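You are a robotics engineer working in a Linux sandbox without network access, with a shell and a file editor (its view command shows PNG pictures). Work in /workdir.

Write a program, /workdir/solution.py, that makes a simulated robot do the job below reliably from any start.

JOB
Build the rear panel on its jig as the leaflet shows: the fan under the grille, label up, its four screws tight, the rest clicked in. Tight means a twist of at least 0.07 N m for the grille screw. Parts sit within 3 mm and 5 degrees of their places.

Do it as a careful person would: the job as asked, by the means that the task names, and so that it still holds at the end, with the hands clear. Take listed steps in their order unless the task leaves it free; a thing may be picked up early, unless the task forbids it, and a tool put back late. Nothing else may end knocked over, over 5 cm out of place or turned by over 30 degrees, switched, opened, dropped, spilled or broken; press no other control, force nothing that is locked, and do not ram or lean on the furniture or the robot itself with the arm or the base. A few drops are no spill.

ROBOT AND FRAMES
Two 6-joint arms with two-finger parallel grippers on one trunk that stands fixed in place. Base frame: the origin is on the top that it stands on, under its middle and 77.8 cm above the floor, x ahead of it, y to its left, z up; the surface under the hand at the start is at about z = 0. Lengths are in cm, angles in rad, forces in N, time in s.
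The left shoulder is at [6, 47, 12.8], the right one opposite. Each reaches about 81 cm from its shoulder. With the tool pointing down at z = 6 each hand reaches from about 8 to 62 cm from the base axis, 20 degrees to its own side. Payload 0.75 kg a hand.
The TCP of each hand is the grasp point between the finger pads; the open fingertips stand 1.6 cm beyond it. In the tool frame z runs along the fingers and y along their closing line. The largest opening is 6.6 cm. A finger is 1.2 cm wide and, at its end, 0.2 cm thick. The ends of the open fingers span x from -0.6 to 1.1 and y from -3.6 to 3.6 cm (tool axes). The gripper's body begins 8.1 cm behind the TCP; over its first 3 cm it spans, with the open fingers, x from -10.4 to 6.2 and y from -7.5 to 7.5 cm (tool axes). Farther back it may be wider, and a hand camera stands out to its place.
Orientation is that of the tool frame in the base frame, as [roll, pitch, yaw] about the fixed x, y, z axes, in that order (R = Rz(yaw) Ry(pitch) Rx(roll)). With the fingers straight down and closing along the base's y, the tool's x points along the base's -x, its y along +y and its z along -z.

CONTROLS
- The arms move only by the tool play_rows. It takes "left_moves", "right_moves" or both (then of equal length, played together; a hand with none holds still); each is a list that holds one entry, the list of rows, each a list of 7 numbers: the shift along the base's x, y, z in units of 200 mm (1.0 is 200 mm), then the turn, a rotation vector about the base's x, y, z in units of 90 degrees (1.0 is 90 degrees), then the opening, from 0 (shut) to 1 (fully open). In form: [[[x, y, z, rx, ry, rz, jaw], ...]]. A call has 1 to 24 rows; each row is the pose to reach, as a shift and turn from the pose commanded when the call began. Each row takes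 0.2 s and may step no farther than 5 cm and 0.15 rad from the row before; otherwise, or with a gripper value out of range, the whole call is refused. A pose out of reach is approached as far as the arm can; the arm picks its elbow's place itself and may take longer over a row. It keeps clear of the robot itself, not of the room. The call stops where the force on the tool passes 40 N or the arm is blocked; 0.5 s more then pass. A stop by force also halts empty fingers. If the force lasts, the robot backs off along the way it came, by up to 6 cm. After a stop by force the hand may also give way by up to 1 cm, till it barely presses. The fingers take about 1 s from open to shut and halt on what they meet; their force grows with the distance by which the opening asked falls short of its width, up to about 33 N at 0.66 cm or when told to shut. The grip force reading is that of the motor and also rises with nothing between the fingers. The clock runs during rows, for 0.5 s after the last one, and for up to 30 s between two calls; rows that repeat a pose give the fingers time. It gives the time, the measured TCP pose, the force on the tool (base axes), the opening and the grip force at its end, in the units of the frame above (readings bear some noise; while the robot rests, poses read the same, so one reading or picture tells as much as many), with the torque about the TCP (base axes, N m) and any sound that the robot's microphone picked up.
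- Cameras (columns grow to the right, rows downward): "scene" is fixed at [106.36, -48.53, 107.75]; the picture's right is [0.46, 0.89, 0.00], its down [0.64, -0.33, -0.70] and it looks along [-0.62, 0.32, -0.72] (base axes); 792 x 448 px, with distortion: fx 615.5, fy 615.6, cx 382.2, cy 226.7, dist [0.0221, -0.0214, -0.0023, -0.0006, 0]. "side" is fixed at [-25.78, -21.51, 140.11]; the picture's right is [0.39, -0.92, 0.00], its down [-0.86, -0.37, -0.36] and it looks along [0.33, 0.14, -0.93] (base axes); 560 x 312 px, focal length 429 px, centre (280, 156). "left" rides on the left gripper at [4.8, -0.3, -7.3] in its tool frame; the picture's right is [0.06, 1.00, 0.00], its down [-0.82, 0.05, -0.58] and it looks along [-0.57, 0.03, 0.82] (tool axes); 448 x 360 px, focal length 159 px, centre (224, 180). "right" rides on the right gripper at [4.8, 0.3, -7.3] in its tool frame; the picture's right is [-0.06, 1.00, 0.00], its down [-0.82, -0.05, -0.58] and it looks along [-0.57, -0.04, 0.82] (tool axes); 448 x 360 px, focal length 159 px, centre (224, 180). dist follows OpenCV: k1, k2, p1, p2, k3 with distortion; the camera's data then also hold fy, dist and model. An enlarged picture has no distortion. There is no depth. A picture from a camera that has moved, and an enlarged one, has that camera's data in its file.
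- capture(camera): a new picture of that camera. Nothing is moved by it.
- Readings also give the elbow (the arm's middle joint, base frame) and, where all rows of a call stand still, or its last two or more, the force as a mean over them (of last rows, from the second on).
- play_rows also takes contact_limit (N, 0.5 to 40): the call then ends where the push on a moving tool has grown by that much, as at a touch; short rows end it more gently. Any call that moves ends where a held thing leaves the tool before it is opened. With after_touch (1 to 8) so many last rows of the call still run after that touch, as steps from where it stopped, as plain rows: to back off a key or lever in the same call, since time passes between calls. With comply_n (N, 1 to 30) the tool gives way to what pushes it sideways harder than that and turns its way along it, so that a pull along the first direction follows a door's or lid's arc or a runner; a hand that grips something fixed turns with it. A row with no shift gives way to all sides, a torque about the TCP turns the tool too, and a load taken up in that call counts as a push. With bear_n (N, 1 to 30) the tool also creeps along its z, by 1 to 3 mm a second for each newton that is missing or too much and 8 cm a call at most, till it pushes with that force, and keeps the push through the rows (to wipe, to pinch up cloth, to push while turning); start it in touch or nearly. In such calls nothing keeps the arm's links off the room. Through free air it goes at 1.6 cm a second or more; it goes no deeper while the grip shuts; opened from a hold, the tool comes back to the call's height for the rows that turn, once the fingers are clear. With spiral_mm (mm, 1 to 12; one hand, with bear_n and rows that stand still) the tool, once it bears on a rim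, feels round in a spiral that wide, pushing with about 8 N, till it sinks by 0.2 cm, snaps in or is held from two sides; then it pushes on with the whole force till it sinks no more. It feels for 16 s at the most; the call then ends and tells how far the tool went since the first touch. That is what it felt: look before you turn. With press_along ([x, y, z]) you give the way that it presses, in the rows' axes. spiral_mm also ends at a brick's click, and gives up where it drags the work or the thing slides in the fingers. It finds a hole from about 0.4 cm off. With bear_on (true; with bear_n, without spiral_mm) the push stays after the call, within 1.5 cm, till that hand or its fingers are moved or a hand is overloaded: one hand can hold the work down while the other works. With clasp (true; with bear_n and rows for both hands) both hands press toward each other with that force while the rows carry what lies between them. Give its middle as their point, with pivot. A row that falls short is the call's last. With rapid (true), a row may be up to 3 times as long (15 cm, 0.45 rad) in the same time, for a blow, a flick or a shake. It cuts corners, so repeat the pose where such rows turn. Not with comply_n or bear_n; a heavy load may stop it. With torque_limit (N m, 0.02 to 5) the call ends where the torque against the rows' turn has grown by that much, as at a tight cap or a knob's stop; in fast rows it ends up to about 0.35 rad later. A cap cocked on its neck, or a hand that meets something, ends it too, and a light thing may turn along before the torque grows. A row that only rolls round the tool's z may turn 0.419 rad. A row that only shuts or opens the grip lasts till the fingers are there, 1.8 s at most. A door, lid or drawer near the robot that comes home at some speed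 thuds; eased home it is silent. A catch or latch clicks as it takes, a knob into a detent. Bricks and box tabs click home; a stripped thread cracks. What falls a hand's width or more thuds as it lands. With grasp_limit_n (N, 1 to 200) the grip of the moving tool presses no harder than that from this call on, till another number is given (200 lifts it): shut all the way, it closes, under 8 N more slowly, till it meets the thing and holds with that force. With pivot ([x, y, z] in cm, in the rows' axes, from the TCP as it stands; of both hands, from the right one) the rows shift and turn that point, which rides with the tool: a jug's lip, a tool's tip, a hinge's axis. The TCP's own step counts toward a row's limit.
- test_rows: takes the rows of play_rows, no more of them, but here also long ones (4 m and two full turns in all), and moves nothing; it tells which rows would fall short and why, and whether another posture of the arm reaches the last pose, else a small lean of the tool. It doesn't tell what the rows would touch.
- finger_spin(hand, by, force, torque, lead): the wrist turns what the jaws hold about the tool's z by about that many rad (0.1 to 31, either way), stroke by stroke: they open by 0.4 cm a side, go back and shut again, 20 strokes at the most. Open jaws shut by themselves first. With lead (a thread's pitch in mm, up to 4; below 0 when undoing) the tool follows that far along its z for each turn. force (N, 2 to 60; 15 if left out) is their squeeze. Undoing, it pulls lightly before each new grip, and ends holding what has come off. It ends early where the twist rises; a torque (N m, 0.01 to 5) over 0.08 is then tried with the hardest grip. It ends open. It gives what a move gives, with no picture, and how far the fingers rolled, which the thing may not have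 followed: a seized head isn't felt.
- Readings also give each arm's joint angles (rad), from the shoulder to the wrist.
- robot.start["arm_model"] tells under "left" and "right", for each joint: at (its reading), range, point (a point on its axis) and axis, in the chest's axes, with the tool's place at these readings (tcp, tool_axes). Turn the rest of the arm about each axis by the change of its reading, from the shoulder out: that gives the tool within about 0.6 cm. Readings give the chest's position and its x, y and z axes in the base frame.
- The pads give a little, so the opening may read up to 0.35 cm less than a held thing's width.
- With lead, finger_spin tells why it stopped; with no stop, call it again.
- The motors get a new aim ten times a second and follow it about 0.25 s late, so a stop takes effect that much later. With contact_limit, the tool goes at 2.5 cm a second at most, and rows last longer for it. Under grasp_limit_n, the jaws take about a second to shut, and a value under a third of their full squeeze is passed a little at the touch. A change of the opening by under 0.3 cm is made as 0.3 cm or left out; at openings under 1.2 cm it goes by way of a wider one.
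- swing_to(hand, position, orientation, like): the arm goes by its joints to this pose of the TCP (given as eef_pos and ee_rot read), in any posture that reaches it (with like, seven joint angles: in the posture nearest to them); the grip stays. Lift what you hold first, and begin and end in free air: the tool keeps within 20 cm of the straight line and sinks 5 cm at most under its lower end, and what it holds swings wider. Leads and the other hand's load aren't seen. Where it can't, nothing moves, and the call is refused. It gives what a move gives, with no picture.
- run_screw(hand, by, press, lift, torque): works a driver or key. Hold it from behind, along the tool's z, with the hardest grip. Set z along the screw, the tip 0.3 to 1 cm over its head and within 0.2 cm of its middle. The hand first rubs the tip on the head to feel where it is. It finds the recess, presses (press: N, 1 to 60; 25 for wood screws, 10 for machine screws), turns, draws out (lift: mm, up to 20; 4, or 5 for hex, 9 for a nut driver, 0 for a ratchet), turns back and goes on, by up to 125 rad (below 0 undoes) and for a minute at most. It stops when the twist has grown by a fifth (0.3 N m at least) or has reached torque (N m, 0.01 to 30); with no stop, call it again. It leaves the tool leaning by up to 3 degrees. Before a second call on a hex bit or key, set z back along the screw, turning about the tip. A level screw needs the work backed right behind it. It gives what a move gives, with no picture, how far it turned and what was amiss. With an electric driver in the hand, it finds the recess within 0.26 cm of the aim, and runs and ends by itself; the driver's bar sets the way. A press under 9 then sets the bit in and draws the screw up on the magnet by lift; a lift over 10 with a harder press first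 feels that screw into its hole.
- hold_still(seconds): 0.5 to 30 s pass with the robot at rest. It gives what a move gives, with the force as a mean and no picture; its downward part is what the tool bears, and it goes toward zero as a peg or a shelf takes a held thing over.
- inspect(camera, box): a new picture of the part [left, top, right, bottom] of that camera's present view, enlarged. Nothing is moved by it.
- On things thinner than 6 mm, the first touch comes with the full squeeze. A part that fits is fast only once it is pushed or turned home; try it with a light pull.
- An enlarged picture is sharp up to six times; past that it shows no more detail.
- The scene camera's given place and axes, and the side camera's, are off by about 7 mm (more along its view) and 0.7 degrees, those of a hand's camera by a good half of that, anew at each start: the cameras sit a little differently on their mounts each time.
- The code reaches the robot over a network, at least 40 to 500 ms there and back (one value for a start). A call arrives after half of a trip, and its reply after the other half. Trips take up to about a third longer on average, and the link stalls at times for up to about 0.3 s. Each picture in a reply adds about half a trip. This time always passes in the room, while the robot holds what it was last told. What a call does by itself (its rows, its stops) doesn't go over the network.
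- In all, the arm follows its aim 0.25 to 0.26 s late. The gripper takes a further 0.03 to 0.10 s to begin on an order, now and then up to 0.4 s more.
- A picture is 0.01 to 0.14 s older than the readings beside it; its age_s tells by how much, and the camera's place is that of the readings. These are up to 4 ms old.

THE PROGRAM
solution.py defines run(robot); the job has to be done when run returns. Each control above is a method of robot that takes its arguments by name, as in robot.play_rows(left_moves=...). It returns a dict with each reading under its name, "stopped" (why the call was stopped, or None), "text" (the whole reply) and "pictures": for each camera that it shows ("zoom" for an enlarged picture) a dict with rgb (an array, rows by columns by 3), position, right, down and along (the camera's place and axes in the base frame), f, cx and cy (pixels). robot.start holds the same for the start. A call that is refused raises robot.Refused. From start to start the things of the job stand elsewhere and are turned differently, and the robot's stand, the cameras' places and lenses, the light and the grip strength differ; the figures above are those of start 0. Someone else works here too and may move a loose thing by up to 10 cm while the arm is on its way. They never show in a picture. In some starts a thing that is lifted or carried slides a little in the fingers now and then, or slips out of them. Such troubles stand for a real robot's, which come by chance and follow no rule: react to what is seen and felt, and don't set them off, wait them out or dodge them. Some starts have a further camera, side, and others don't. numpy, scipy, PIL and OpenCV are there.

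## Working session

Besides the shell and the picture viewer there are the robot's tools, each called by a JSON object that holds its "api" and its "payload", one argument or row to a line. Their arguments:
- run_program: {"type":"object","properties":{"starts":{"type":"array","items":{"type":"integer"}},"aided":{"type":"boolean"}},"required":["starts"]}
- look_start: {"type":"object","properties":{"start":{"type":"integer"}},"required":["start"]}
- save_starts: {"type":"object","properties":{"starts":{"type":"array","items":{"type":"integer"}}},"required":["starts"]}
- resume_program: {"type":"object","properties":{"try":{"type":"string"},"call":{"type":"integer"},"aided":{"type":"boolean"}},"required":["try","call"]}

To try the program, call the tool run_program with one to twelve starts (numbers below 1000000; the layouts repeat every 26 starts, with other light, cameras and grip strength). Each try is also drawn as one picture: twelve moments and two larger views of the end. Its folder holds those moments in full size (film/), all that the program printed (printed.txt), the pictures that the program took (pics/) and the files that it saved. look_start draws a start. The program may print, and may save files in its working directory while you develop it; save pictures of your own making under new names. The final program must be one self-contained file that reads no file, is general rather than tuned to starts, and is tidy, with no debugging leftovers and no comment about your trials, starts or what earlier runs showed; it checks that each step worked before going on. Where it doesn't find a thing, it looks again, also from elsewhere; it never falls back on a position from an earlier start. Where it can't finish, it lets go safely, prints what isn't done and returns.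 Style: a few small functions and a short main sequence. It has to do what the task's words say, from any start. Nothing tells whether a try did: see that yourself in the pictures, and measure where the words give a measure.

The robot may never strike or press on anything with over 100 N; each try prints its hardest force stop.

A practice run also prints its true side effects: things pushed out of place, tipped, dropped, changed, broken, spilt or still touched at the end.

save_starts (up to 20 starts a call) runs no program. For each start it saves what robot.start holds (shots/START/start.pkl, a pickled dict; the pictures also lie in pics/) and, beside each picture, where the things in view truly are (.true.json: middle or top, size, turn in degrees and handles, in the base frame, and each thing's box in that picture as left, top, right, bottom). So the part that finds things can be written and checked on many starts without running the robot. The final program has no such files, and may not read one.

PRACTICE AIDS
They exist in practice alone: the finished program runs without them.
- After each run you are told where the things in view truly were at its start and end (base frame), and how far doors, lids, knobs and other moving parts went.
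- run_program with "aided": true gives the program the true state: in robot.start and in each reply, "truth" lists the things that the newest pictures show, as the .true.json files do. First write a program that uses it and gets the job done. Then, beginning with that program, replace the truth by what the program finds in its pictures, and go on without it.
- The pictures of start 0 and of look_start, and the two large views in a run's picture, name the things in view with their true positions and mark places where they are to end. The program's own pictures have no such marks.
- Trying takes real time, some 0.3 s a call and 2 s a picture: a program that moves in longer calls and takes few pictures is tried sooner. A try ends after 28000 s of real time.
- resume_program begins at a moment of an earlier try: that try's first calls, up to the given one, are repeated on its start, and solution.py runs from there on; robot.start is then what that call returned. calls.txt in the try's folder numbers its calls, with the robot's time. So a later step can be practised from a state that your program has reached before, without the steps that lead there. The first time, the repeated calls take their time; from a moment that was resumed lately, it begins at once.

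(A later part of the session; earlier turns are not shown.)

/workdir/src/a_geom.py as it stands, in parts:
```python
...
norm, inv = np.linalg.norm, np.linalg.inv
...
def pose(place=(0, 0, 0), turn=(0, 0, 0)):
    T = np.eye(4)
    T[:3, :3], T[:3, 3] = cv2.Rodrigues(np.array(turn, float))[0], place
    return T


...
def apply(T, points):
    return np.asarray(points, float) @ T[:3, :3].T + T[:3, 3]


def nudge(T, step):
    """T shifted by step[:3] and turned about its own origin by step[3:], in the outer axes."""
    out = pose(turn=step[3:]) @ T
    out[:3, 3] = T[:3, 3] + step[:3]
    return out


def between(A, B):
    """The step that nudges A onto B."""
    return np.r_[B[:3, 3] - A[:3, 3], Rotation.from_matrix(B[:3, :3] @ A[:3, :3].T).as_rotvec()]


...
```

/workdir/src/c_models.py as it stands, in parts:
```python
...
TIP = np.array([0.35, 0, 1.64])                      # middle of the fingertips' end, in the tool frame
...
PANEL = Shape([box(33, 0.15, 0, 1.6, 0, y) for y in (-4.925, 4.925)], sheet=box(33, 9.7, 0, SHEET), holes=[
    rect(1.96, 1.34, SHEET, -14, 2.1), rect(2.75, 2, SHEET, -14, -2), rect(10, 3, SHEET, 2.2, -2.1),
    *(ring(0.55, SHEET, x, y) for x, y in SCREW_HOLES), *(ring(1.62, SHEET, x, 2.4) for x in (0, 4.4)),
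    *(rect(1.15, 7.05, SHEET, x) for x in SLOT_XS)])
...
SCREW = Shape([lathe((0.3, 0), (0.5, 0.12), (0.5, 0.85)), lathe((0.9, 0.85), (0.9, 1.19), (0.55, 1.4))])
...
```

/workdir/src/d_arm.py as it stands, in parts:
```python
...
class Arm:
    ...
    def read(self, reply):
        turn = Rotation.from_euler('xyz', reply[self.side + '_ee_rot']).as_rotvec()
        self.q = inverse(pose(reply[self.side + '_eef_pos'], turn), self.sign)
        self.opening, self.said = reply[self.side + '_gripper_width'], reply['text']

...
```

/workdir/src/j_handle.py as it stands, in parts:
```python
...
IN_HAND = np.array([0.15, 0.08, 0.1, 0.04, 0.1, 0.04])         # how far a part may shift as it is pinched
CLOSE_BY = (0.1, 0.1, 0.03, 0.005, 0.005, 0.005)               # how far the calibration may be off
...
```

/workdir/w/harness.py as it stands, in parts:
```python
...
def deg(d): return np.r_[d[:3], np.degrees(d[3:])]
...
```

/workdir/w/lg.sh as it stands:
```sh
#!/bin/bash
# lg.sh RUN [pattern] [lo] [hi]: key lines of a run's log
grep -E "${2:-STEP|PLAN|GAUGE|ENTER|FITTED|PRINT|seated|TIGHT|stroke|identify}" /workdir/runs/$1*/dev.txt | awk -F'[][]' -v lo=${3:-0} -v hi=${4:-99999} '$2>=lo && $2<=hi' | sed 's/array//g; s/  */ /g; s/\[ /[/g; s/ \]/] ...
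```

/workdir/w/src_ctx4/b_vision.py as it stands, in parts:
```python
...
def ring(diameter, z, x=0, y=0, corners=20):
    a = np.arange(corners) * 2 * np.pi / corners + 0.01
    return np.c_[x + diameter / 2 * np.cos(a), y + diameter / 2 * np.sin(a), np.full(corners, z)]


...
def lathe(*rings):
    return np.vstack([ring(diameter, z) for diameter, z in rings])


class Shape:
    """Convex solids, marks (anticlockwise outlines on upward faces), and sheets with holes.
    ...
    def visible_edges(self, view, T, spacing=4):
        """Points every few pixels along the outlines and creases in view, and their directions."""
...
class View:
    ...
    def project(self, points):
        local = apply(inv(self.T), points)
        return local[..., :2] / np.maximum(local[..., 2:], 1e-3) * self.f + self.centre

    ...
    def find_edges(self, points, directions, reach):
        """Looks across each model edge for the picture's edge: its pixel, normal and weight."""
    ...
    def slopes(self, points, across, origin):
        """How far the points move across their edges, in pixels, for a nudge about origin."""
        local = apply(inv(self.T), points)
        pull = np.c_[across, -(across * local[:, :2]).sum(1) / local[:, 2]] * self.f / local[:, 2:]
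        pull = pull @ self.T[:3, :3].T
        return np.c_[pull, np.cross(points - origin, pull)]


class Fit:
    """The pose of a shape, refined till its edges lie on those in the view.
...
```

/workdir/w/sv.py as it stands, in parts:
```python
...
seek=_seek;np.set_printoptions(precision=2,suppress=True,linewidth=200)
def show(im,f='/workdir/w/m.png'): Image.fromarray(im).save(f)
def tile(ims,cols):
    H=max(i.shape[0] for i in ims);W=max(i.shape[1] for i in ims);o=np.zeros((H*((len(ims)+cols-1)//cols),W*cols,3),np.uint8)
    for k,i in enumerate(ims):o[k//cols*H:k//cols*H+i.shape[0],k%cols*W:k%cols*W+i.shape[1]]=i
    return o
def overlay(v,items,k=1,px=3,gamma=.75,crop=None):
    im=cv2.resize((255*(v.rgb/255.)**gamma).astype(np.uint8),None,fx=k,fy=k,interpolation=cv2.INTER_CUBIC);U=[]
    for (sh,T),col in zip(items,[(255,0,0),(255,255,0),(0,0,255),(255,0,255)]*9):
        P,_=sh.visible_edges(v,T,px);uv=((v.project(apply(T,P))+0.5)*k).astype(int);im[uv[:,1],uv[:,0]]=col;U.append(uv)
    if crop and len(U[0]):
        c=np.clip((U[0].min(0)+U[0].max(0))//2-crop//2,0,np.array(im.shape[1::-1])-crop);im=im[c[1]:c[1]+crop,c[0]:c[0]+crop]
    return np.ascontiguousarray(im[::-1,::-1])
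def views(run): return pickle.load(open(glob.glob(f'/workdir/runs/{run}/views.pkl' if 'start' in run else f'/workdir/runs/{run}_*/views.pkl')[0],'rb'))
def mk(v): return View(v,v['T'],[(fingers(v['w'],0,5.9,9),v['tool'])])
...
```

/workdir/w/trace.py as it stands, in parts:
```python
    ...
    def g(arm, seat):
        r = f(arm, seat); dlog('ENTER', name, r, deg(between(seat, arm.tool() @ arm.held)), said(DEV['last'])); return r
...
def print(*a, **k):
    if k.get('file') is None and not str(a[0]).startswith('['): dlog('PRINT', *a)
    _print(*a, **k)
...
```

View /workdir/w/m.png

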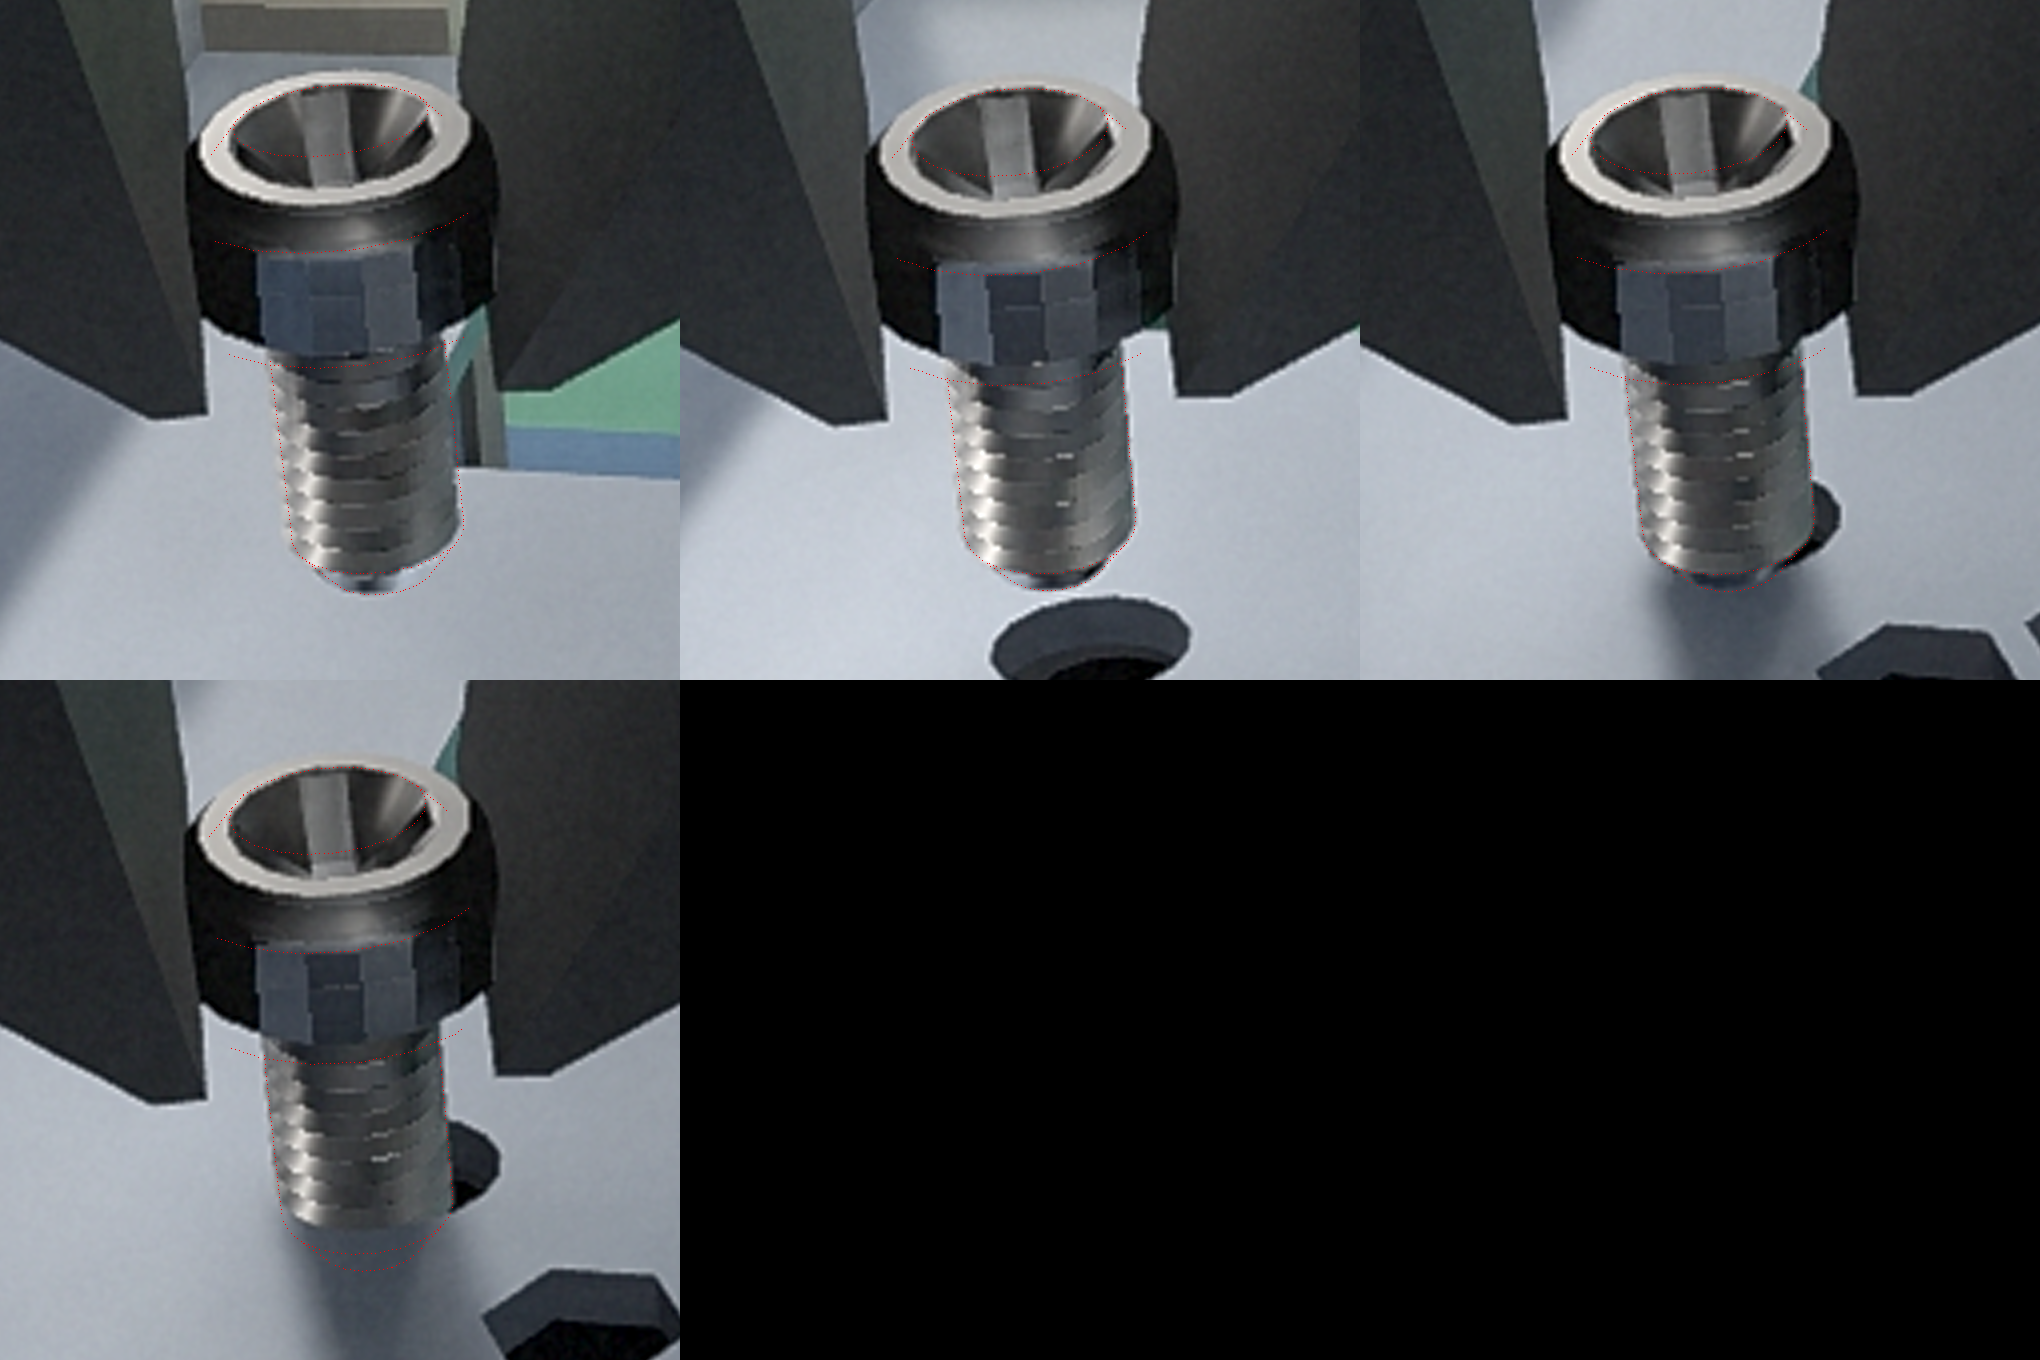

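```bash
cd /workdir && cat w/sv.py; w/lg.sh 057 'GAUGE|\] \(|right \[' | tail -50 | cut -c1-220
```

```text
import os,json,glob,sys;os.chdir('/tmp')
exec(open('/workdir/solution.py').read())
seek=_seek;np.set_printoptions(precision=2,suppress=True,linewidth=200)
def show(im,f='/workdir/w/m.png'): Image.fromarray(im).save(f)
def tile(ims,cols):
    H=max(i.shape[0] for i in ims);W=max(i.shape[1] for i in ims);o=np.zeros((H*((len(ims)+cols-1)//cols),W*cols,3),np.uint8)
    for k,i in enumerate(ims):o[k//cols*H:k//cols*H+i.shape[0],k%cols*W:k%cols*W+i.shape[1]]=i
    return o
def overlay(v,items,k=1,px=3,gamma=.75,crop=None):
    im=cv2.resize((255*(v.rgb/255.)**gamma).astype(np.uint8),None,fx=k,fy=k,interpolation=cv2.INTER_CUBIC);U=[]
    for (sh,T),col in zip(items,[(255,0,0),(255,255,0),(0,0,255),(255,0,255)]*9):
        P,_=sh.visible_edges(v,T,px);uv=((v.project(apply(T,P))+0.5)*k).astype(int);im[uv[:,1],uv[:,0]]=col;U.append(uv)
    if crop and len(U[0]):
        c=np.clip((U[0].min(0)+U[0].max(0))//2-crop//2,0,np.array(im.shape[1::-1])-crop);im=im[c[1]:c[1]+crop,c[0]:c[0]+crop]
    return np.ascontiguousarray(im[::-1,::-1])
def views(run): return pickle.load(open(glob.glob(f'/workdir/runs/{run}/views.pkl' if 'start' in run else f'/workdir/runs/{run}_*/views.pkl')[0],'rb'))
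def mk(v): return View(v,v['T'],[(fingers(v['w'],0,5.9,9),v['tool'])])
def plot(series,title='',W=260,H=200,ylim=None):
    im=np.full((H,W,3),255,np.uint8);xs=np.concatenate([s[0] for s in series]);ys=np.concatenate([s[1] for s in series])
    x0,x1=xs.min(),xs.max();y0,y1=ylim or (ys.min(),ys.max());X=lambda x:int(5+(x-x0)/(x1-x0+1e-9)*(W-10));Y=lambda y:int(H-5-(y-y0)/(y1-y0+1e-9)*(H-20))
    st=next(s for s in (.01,.02,.05,.1,.2,.5,1,2,5,10,20,50,100,1000) if (y1-y0)/s<8)
    for y in np.arange(np.ceil(y0/st)*st,y1,st): cv2.line(im,(0,Y(y)),(W,Y(y)),(200,200,200));cv2.putText(im,'%g'%round(y,3),(0,Y(y)),0,.35,(0,0,0))
    if x0<0<x1: cv2.line(im,(X(0),0),(X(0),H),(200,200,200))
    for x,y,c in series:
        for a,b in zip(x,y): cv2.circle(im,(X(a),Y(b)),1,dict(k=(0,0,0),b=(0,0,255),r=(255,0,0),g=(0,160,0))[c],-1)
    cv2.putText(im,title,(40,10),0,.4,(0,0,0));return im
[296] GAUGE screw change [-0.01 -0.06 0.18 -8.95 0.82 2.03] vs nominal [0.06 -0.06 0.08 1.23 8.98 -1.11] w 0.8
[299] GAUGE screw change [-0.04 0.16 -0.09 0.71 -0.55 -0.08] vs nominal [-0.02 -0.08 0.25 1.9 8.51 -1.48] w 0.8
[303] GAUGE screw change [0. 0.07 -0.04 -0.14 -1.86 0.17] vs nominal [-0.04 -0.1 0.31 3.23 9.28 -2.56] w 0.8
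[303] right [1.07 0.58 1.39 0.72 0.88 -1.23] lean 38.453538748916685
[316] GAUGE screw change [-0.02 -0. 0. 1.22 1.29 -0.32] vs nominal [-0.05 -0.08 0.31 2.73 7.68 -1.89] w 0.8
[318] GAUGE screw change [-0. 0.01 0.01 1.04 0.27 -0.15] vs nominal [-0.06 -0.08 0.31 2.87 6.6 -1.87] w 0.8
[318] (0, 0) [0. -0.13 0.75] [0.03 -0.1 0.49 0.9 -1.65] [0.07 -0.02 0.29 1.03 -2.61] [-2.5, -2.9, 3.7]
[320] GAUGE screw change [-0.02 0.07 -0.01 2.33 0.62 -0.28] vs nominal [-0.11 -0.09 0.37 3.12 4.19 -1.88] w 0.8
[327] GAUGE screw change [0. -0.02 0.01 -0.33 -0.18 0.05] vs nominal [-0.1 -0.08 0.35 3.15 4.56 -1.94] w 0.8
[329] GAUGE screw change [0. -0.01 0. -0.07 0.1 -0.03] vs nominal [-0.09 -0.08 0.34 3.06 4.59 -1.85] w 0.8
[329] (0.06, 0) [0.05 -0.01 0.67] [0.01 0. 0.5 -0.16 0.84] [0.03 0.01 0.51 -0.04 0.77] [-2.0, -5.4, 6.6]
[331] GAUGE screw change [-0. 0.02 -0.01 0.06 0.21 -0.03] vs nominal [-0.1 -0.09 0.36 2.93 4.46 -1.75] w 0.8
[338] GAUGE screw change [-0. -0.02 0.01 -0.06 -0.04 -0.04] vs nominal [-0.1 -0.08 0.35 2.96 4.53 -1.71] w 0.8
[340] GAUGE screw change [0. -0. 0. 0.08 -0.11 -0.06] vs nominal [-0.09 -0.08 0.34 3.11 4.48 -1.73] w 0.8
[340] (-0.06, 0) [-0.03 -0.02 0.69] [0.03 0.02 0.47 -0.22 0.47] [0.14 0.06 0.31 0.08 0.37] [-4.1, -7.2, 3.7]
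[342] GAUGE screw change [-0.01 0.03 -0.01 0.19 0.51 0.03] vs nominal [-0.11 -0.08 0.37 2.73 4.14 -1.56] w 0.8
[349] GAUGE screw change [-0. -0.01 0. -0.18 -0.01 -0.12] vs nominal [-0.11 -0.08 0.36 2.75 4.3 -1.42] w 0.8
[351] GAUGE screw change [-0. -0.01 0. -0.09 0.14 -0.17] vs nominal [-0.1 -0.07 0.35 2.71 4.33 -1.19] w 0.8
[351] (0, 0.06) [0.01 0.06 0.72] [-0. 0.08 0.5 0.6 0.62] [0.03 0.06 0.5 0.76 0.66] [-2.1, -5.7, 6.0]
[353] GAUGE screw change [-0. 0.01 -0. 0.21 0.05 -0.1] vs nominal [-0.11 -0.08 0.36 2.77 4.11 -1.12] w 0.8
[358] GAUGE screw change [-0. -0.02 0. -0.46 0.31 -0.1] vs nominal [-0.1 -0.07 0.35 2.45 4.44 -0.8] w 0.8
[360] GAUGE screw change [0. -0. 0. 0.01 -0.19 -0.03] vs nominal [-0.1 -0.07 0.35 2.62 4.49 -0.86] w 0.8
[360] (0, -0.06) [0.01 -0.06 0.69] [-0.02 -0.06 0.49 0.51 1.03] [-0.01 -0.08 0.49 0.32 1.07] [-2.8, -8.7, 5.8]
[362] GAUGE screw change [-0. 0. -0. -0.09 0.16 -0.09] vs nominal [-0.1 -0.07 0.35 2.52 4.52 -0.69] w 0.8
[375] GAUGE screw change [-0. 0. 0. 0.3 -0.2 -0.08] vs nominal [-0.1 -0.07 0.35 2.8 4.31 -0.78] w 0.8
[377] GAUGE screw change [0.01 -0.02 0.01 -0.18 -0.47 0.01] vs nominal [-0.09 -0.07 0.33 3.12 4.64 -0.98] w 0.8
[377] (0.12, 0) [0.09 0.1 0.73] [0.13 0.13 0.43 -0.01 0.51] [0.11 0.1 0.31 -0.26 0.77] [-2.6, -6.2, 3.3]
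[379] GAUGE screw change [-0.01 0.04 -0.01 0.36 0.33 0.01] vs nominal [-0.11 -0.08 0.37 2.95 4.19 -0.91] w 0.8
[392] GAUGE screw change [-0. -0.02 0.01 -0.2 0.3 -0.05] vs nominal [-0.1 -0.07 0.35 2.69 4.26 -0.68] w 0.8
[394] GAUGE screw change [-0. -0.01 0. -0.07 0.13 -0.03] vs nominal [-0.1 -0.06 0.35 2.58 4.28 -0.57] w 0.8
[394] (-0.12, 0) [-0.14 0.04 0.75] [-0.18 0.09 0.48 0.17 0.15] [-0.18 0.1 0.48 0.36 0.17] [-0.4, -1.4, 7.1]
[396] GAUGE screw change [0. 0.01 -0.01 -0.31 -0.24 0.01] vs nominal [-0.1 -0.07 0.36 2.69 4.66 -0.63] w 0.8
[409] GAUGE screw change [-0.01 -0.01 0.01 0.18 0.25 -0.14] vs nominal [-0.1 -0.06 0.35 2.61 4.4 -0.42] w 0.8
[411] GAUGE screw change [0. -0.01 0. -0.29 0.04 -0.05] vs nominal [-0.1 -0.06 0.35 2.53 4.66 -0.3] w 0.8
[411] (0, 0) [-0.05 -0.04 0.66] [-0.05 -0.05 0.46 -0.22 -0.14] [-0.03 -0.05 0.46 -0.1 0.07] [-4.5, -9.4, 5.2]
[413] GAUGE screw change [-0. 0.03 -0.01 0.39 -0.03 0.] vs nominal [-0.12 -0.07 0.38 2.66 4.3 -0.4] w 0.8
```

```bash
cd /workdir && cat > w/t.py <<'EOF'
exec(open('/workdir/w/sv.py').read())
S=[]
for run in ('057_start0','056_start0','055_start0'):
    try: V=views(run); Fs=pickle.load(open(f'/workdir/runs/{run}/fits.pkl','rb'))
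    except Exception as e: print(e); continue
    for f in Fs:
        v=V[f['view']]
        if f['shape']=='screw' and f['share']>.5: S.append((run,v['call'],v,f['T']))
print([(s[0][:3],s[1]) for s in S])
S=[s for s in S if s[0][:3]!='057' or s[1] in (296,299,303,320,331,342,353,379,396)]
def model(p):
    d0,h0,ds,zh,z1,d2,d3=p
    return Shape([lathe((d0,0),(ds,h0),(ds,zh)),lathe((.9,zh),(.9,z1),(d2,1.4))],[ring(d2,1.4),ring(d3,1.4)])
p=np.array([.3,.12,.5,.93,1.28,.76,.58])
Vs=[mk(s[2]) for s in S]; Ts=[s[3] for s in S]
sp=np.array([.5,.5,.5,.2,.2,.01])
def ev(p,upd=False):
    sh=model(p); tot=0
    for i,(v,T) in enumerate(zip(Vs,Ts)):
        f=Fit(v,sh,T,sp,(7,5,3,2) if upd else (3,2))
        if upd: Ts[i]=f.T
        P,D=sh.visible_edges(v,f.T); px,ac,w=v.find_edges(apply(f.T,P),D@f.T[:3,:3].T,3); m=((px-v.project(apply(f.T,P)))*ac).sum(1)
        tot+=np.mean(w/(1+(m/.6)**2))
    return tot/len(Vs)
best=ev(p,True);best=ev(p);print(best)
for st in (.03,.015,.008,.004):
    for rep in range(2):
        for j in range(7):
            for s in (1,-1):
                while True:
                    q=p.copy();q[j]+=s*st;e=ev(q)
                    if e>best+1e-4: p,best=q,e
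                    else: break
        ev(p,True);best=ev(p)
    print(st,p.round(3).tolist(),best)
sh=model(p);ims=[]
for s,v,T in zip(S,Vs,Ts):
    f=Fit(v,sh,T,sp,(3,2));print(s[0][:3],s[1],'%.2f'%f.share,deg(between(inv(s[2]['tool'])@s[3],inv(s[2]['tool'])@f.T)),(inv(s[2]['tool'])@f.T)[:3,3]); ims.append(overlay(v,[(sh,f.T)],3,1.,crop=510))
show(tile(ims[:8],4))
EOF
python w/t.py
```

```text
[('057', 296), ('057', 299), ('057', 303), ('057', 316), ('057', 318), ('057', 320), ('057', 327), ('057', 329), ('057', 331), ('057', 338), ('057', 340), ('057', 342), ('057', 349), ('057', 351), ('057', 353), ('057', 358), ('057', 360), ('057', 362), ('057', 375), ('057', 377), ('057', 379), ('057', 392), ('057', 394), ('057', 396), ('057', 409), ('057', 411), ('057', 413), ('055', 225), ('055', 297), ('055', 314), ('055', 336), ('055', 340), ('055', 343), ('055', 347)]
0.4757776494523115
0.03 [0.3, 0.12, 0.5, 0.93, 1.25, 0.76, 0.58] 0.5526804612091297
0.015 [0.315, 0.12, 0.5, 0.93, 1.25, 0.745, 0.565] 0.5639553959495819
0.008 [0.323, 0.12, 0.5, 0.93, 1.25, 0.745, 0.557] 0.5649826864661398
0.004 [0.335, 0.116, 0.5, 0.926, 1.25, 0.749, 0.565] 0.5736572199671802
057 296 0.81 [-0.14 -0.03  0.28  3.62 -4.2   3.02] [ 0.88 -0.09  2.6 ]
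057 299 0.72 [-0.17 -0.05  0.36  2.5  -1.78 -2.1 ] [ 0.77 -0.13  2.85]
057 303 0.89 [-0.17 -0.01  0.19 -0.15 -9.3  -0.4 ] [ 0.75 -0.11  2.74]
057 320 0.79 [-0.27 -0.06  0.51  0.27 -3.22 -0.54] [ 0.58 -0.15  3.12]
057 331 0.77 [-0.21 -0.04  0.41  0.09 -3.25 -0.37] [ 0.64 -0.13  3.02]
057 342 0.76 [-0.17 -0.03  0.33 -0.01 -3.07 -0.23] [ 0.68 -0.11  2.94]
057 353 0.75 [-0.29 -0.06  0.54  0.48 -3.52 -0.59] [ 0.56 -0.14  3.14]
057 379 0.75 [-0.24 -0.04  0.44  0.01 -3.43 -0.2 ] [ 0.61 -0.12  3.06]
057 396 0.74 [-0.29 -0.06  0.53  0.28 -4.09 -0.45] [ 0.56 -0.13  3.14]
055 225 0.74 [-0.33 -0.05  0.78  0.62 -1.12 -0.05] [ 0.96 -0.05  2.6 ]
055 297 0.95 [ 0.09  0.08 -0.16  3.82  0.22  2.11] [0.89 0.2  0.43]
055 314 0.70 [ -0.23  -0.03   0.44   1.76 -11.04   0.04] [ 1.11 -0.03  2.14]
055 336 0.87 [-0.12 -0.02  0.23  0.86 -6.22  0.6 ] [ 1.03 -0.03  2.39]
055 340 0.84 [-0.16 -0.02  0.31  0.36 -6.44 -0.4 ] [ 0.99 -0.04  2.51]
055 343 0.86 [-0.14 -0.03  0.27  1.09 -6.51 -1.11] [ 0.99 -0.04  2.51]
055 347 0.83 [-0.74 -0.14  1.28  1.28 -8.73 -1.2 ] [ 0.38 -0.15  3.54]
```

```bash
cd /workdir && cat > w/t.py <<'EOF'
exec(open('/workdir/w/sv.py').read())
V=views('057_start0'); Fs=pickle.load(open('/workdir/runs/057_start0/fits.pkl','rb'))
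st=pickle.load(open('/workdir/runs/057_start0/ck_h.pkl','rb')); seat=st['more']['seat']; P0=[t['T'] for t in st['things'] if t.get('kind')=='panel'][0]
ims=[]
for f in Fs:
    v=V[f['view']]
    if f['shape']=='panel' and 300<v['call']<345: Pn=f['T']; print('panel',v['call'],f['share'],(Pn@inv(P0)@seat)[:3,3]-seat[:3,3])
    if f['shape']=='screw' and v['call'] in (318,329,340,377):
        w=mk(v); w.blockers+=[(SCREW,f['T'])]; g=Fit(w,PANEL,Pn,CLOSE_BY,(5,3,2),pose(seat[:3,3])); hole=(g.T@inv(P0)@seat)[:3,3]+.55*Z
        print(v['call'],g.share,hole-seat[:3,3],'dist hole',apply(inv(w.T),hole),'tip',apply(inv(w.T),f['T'][:3,3]),v['f'])
        sh=Shape([lathe((.47,0),(.47,.01))],[ring(.55,.01)]); ims.append(overlay(mk(v),[(SCREW,f['T']),(sh,pose(hole))],5,1.,crop=900)[400:])
show(tile(ims,2))
EOF
python w/t.py
```

```text
panel 304 0.70926905 [-0.01 -0.09 -0.07]
318 0.56689507 [-0.03 -0.05  0.5 ] dist hole [-0.44 -1.87 10.92] tip [-0.5  -2.12 11.02] 949.4
panel 321 0.6832437 [-0.01 -0.13 -0.09]
329 0.5616477 [-0.05 -0.    0.49] dist hole [-0.5  -2.   11.13] tip [-0.5  -2.11 11.06] 949.4
panel 332 0.68429834 [-0.01 -0.14 -0.09]
340 0.5440213 [-0.02 -0.08  0.49] dist hole [-0.54 -1.88 10.89] tip [-0.5  -2.11 11.06] 949.4
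panel 343 0.7022847 [-0.02 -0.13 -0.08]
377 0.54209125 [-0.02 -0.07  0.49] dist hole [-0.56 -1.88 10.89] tip [-0.49 -2.11 11.05] 949.4
```

View /workdir/w/m.png

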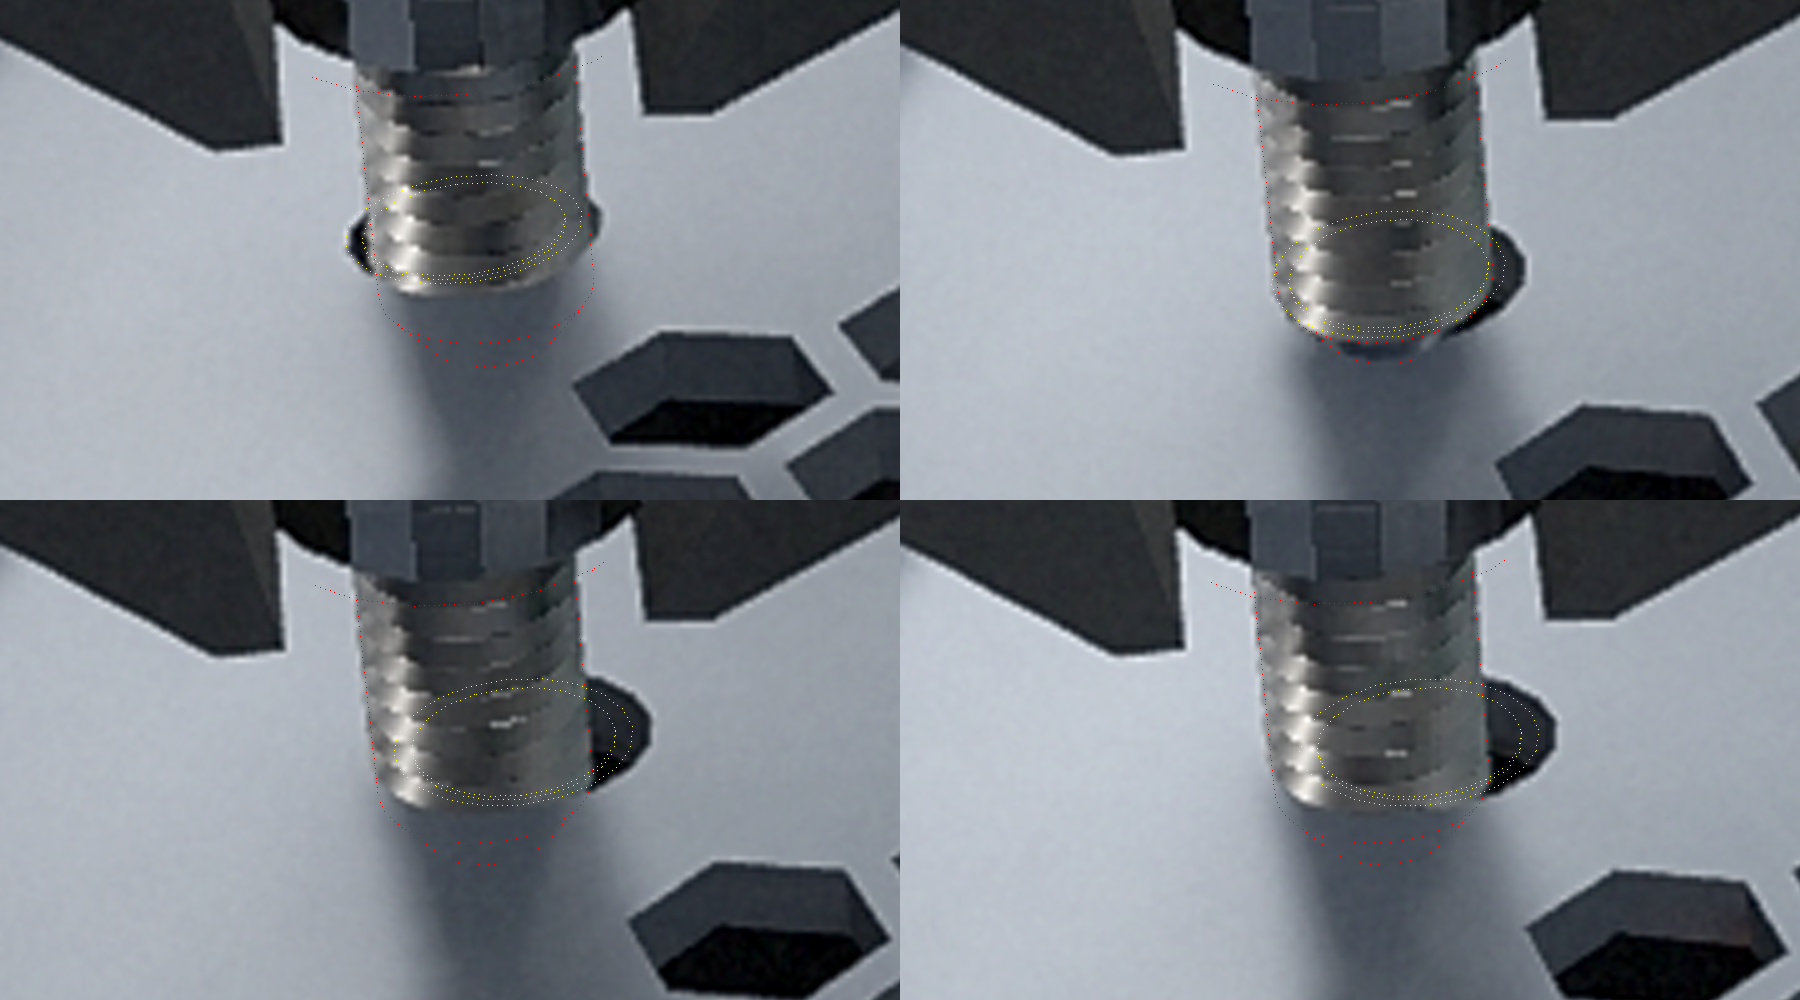

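```bash
cd /workdir && cat > w/t.py <<'EOF'
exec(open('/workdir/w/sv.py').read())
S=[]
for run in ('057_start0','055_start0'):
    V=views(run); Fs=pickle.load(open(f'/workdir/runs/{run}/fits.pkl','rb'))
    for f in Fs:
        v=V[f['view']]
        if f['shape']=='screw' and f['share']>.5 and v['call'] in (296,299,303,320,331,342,353,379,396,413,336,340,314) and (run[:3],v['call'])!=('057',340): S.append((run,v['call'],v,f['T']))
def model(p):
    d0,h0,ds,zh,z1,d2,d3,dh,H=p
    return Shape([lathe((d0,0),(ds,h0),(ds,zh)),lathe((dh,zh),(dh,z1),(d2,H))],[ring(d2,H),ring(d3,H)])
p=np.array([.31,.115,.49,.88,1.19,.71,.54,.85,1.335])
Vs=[mk(s[2]) for s in S]; Ts=[s[3] for s in S]
sp=np.array([1,1,1,.3,.3,.001])
for i,(v,T) in enumerate(zip(Vs,Ts)): Ts[i]=seek(v,model(p),T,(.1,.1,.1,.05,.05,.001)).T
for it in range(8):
    sh=model(p); rows=[];rhs=[]; n=len(S)
    for i,(v,T) in enumerate(zip(Vs,Ts)):
        P,D=sh.visible_edges(v,T,2); px,ac,w=v.find_edges(apply(T,P),D@T[:3,:3].T,4 if it<3 else 2.5); m=((px-v.project(apply(T,P)))*ac).sum(1)
        J=v.slopes(apply(T,P),ac,T[:3,3]); r=np.hypot(P[:,0],P[:,1]); u=np.c_[P[:,:2]/r[:,None],0*r]; z=P[:,2]
        d0,h0,ds,zh,z1,d2,d3,dh,H=p; near=lambda a,b,t=.012:abs(a-b)<t
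        Jr=(J[:,:3]*(u@T[:3,:3].T)).sum(1)/2; Jz=J[:,:3]@T[:3,2]; G=np.zeros((len(P),9))
        a=near(z,0);G[a,0]=Jr[a]; a=near(z,h0,.003);G[a,1]=Jz[a]; a=(z>h0-.003)&(r<ds/2+.01)&(z<=zh+.001);G[a,2]=Jr[a]
        a=near(z,zh,.003)&(r>.35);G[a,3]=Jz[a]; a=near(z,z1,.003);G[a,4]=Jz[a]; a=near(z,H,.003)&(r>.31);G[a,5]=Jr[a]; a=near(z,H,.003)&(r<.31);G[a,6]=Jr[a]
        a=(z>=zh-.001)&(z<=z1+.001)&(r>.35);G[a,7]=Jr[a]; a=near(z,H,.003);G[a,8]=Jz[a]
        W=np.sqrt(w/(1+(m/.7)**2)); A=np.zeros((len(P),9+6*n)); A[:,:9]=G; A[:,9+6*i:15+6*i]=J; rows.append(A*W[:,None]); rhs.append(m*W)
    deep=[i for i,s in enumerate(S) if s[0][:3]=='057' and s[1]>=320]; A=np.zeros((1,9+6*n))
    for i in deep: A[0,9+6*i:12+6*i]=Vs[i].T[:3,2]/len(deep)
    dep=[apply(inv(Vs[i].T),Ts[i][:3,3])[2] for i in deep]; rows.append(A*1e3); rhs.append([1e3*(10.95-np.mean(dep))])
    rows.append(np.eye(9+6*n)*np.r_[[10]*9,np.tile([1,1,1,1,1,1e3],n)]); rhs.append(np.zeros(9+6*n))
    x=np.linalg.lstsq(np.vstack(rows),np.concatenate(rhs),rcond=None)[0]; p=p+x[:9]; Ts=[nudge(T,x[9+6*i:15+6*i]) for i,T in enumerate(Ts)]
    print(p.round(3).tolist(),np.round(dep,2))
sh=model(p);ims=[]
for s,v,T in zip(S,Vs,Ts):
    f=Fit(v,sh,T,sp,(3,2));print(s[0][:3],s[1],'%.2f'%f.share,apply(inv(v.T),f.T[:3,3]),f.T[:3,2],np.sqrt(np.diag(inv(f.weight+1e-3*np.eye(6))))[:3]); ims.append(overlay(v,[(sh,f.T)],4,1.5,crop=640))
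show(tile([ims[i] for i in (0,2,3,5,-1,-3)],3))
EOF
python w/t.py
```

```text
[0.323, 0.111, 0.488, 0.878, 1.19, 0.719, 0.542, 0.834, 1.333] [10.95 10.96 10.98 10.96 10.98 10.96 10.98]
[0.339, 0.107, 0.487, 0.875, 1.239, 0.724, 0.546, 0.821, 1.33] [10.93 10.94 10.97 10.94 10.97 10.93 10.97]
[0.349, 0.108, 0.487, 0.875, 1.307, 0.727, 0.549, 0.812, 1.327] [10.93 10.94 10.97 10.95 10.98 10.92 10.98]
[0.352, 0.107, 0.487, 0.878, 1.307, 0.729, 0.55, 0.805, 1.327] [10.94 10.94 10.96 10.95 10.98 10.91 10.97]
[0.352, 0.108, 0.487, 0.881, 1.308, 0.731, 0.553, 0.8, 1.328] [10.94 10.94 10.97 10.95 10.98 10.91 10.97]
[0.35, 0.108, 0.487, 0.884, 1.312, 0.732, 0.554, 0.798, 1.329] [10.94 10.94 10.96 10.95 10.97 10.92 10.96]
[0.346, 0.11, 0.487, 0.883, 1.318, 0.735, 0.557, 0.787, 1.331] [10.95 10.95 10.96 10.94 10.97 10.92 10.95]
[0.339, 0.113, 0.487, 0.878, 1.327, 0.738, 0.559, 0.765, 1.333] [10.95 10.95 10.95 10.95 10.97 10.93 10.96]
057 296 0.91 [-0.48 -2.02 10.59] [0.04 0.98 0.21] [0.01 0.02 0.05]
057 299 0.85 [-0.5  -2.08 10.85] [-0.01 -0.08  1.  ] [0.02 0.06 0.03]
057 303 0.80 [-0.51 -2.08 10.9 ] [ 0.   -0.06  1.  ] [0.02 0.06 0.03]
057 320 0.80 [-0.49 -2.07 10.97] [ 0.07 -0.1   0.99] [0.02 0.06 0.03]
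057 331 0.80 [-0.49 -2.07 10.96] [ 0.02 -0.01  1.  ] [0.02 0.06 0.03]
057 342 0.79 [-0.49 -2.07 10.96] [ 0.03 -0.02  1.  ] [0.02 0.06 0.03]
057 353 0.79 [-0.49 -2.07 10.97] [ 0.03 -0.01  1.  ] [0.02 0.06 0.04]
057 379 0.81 [-0.48 -2.07 10.97] [ 0.02 -0.02  1.  ] [0.02 0.06 0.03]
057 396 0.81 [-0.48 -2.07 10.94] [ 0.03 -0.02  1.  ] [0.02 0.06 0.03]
057 413 0.78 [-0.48 -2.07 10.96] [ 0.02 -0.04  1.  ] [0.02 0.06 0.03]
055 314 0.82 [-0.45 -2.13 10.15] [0.91 0.4  0.13] [0.03 0.01 0.06]
055 336 0.82 [-0.44 -2.05 10.42] [0.02 0.99 0.15] [0.01 0.01 0.07]
055 340 0.82 [-0.44 -2.07 10.47] [-0.03 -0.07  1.  ] [0.02 0.06 0.01]
```

```bash
cd /workdir && cat >> w/t.py <<'EOF'
p=np.array([.34,.11,.487,.875,1.19,.73,.552,.84,1.33]);sh=model(p);ims=[]
for s,v,T in zip(S,Vs,Ts):
    f=seek(v,sh,s[3],IN_HAND,s[2]['tool']@pose(TIP-.5*Z)); g=seek(v,sh,f.T,IN_HAND,s[2]['tool']@pose(TIP-.5*Z));print(s[0][:3],s[1],'%.2f'%f.share,apply(inv(v.T),f.T[:3,3]),apply(inv(v.T),g.T[:3,3]),g.T[:3,2]); ims.append(overlay(v,[(sh,g.T)],4,1.5,crop=640))
show(tile([ims[i] for i in (0,2,3,5,-1,-3)],3))
EOF
python w/t.py | tail -13
```

```text
057 296 0.90 [-0.49 -2.02 10.84] [-0.49 -2.02 10.78] [0.03 0.97 0.23]
057 299 0.83 [-0.52 -2.08 11.13] [-0.51 -2.03 11.02] [ 0.01 -0.15  0.99]
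057 303 0.88 [-0.54 -2.02 11.06] [-0.51 -2.02 10.9 ] [ 0.02 -0.14  0.99]
057 320 0.76 [-0.52 -2.07 11.16] [-0.52 -2.07 11.16] [ 0.06 -0.12  0.99]
057 331 0.80 [-0.51 -2.07 11.16] [-0.51 -2.07 11.18] [ 0.03 -0.03  1.  ]
057 342 0.77 [-0.51 -2.07 11.16] [-0.5  -2.07 11.16] [ 0.03 -0.04  1.  ]
057 353 0.76 [-0.51 -2.07 11.17] [-0.51 -2.07 11.18] [ 0.03 -0.03  1.  ]
057 379 0.81 [-0.49 -2.07 11.17] [-0.49 -2.07 11.17] [ 0.02 -0.05  1.  ]
057 396 0.79 [-0.49 -2.07 11.17] [-0.5  -2.07 11.19] [ 0.03 -0.04  1.  ]
057 413 0.82 [-0.49 -2.07 11.19] [-0.49 -2.07 11.21] [ 0.02 -0.06  1.  ]
055 314 0.68 [-0.45 -2.14 10.21] [-0.44 -2.11 10.21] [0.83 0.37 0.42]
055 336 0.81 [-0.44 -2.05 10.51] [-0.44 -2.04 10.42] [0.02 0.99 0.16]
055 340 0.81 [-0.45 -2.08 10.58] [-0.44 -2.07 10.5 ] [-0.03 -0.07  1.  ]
```

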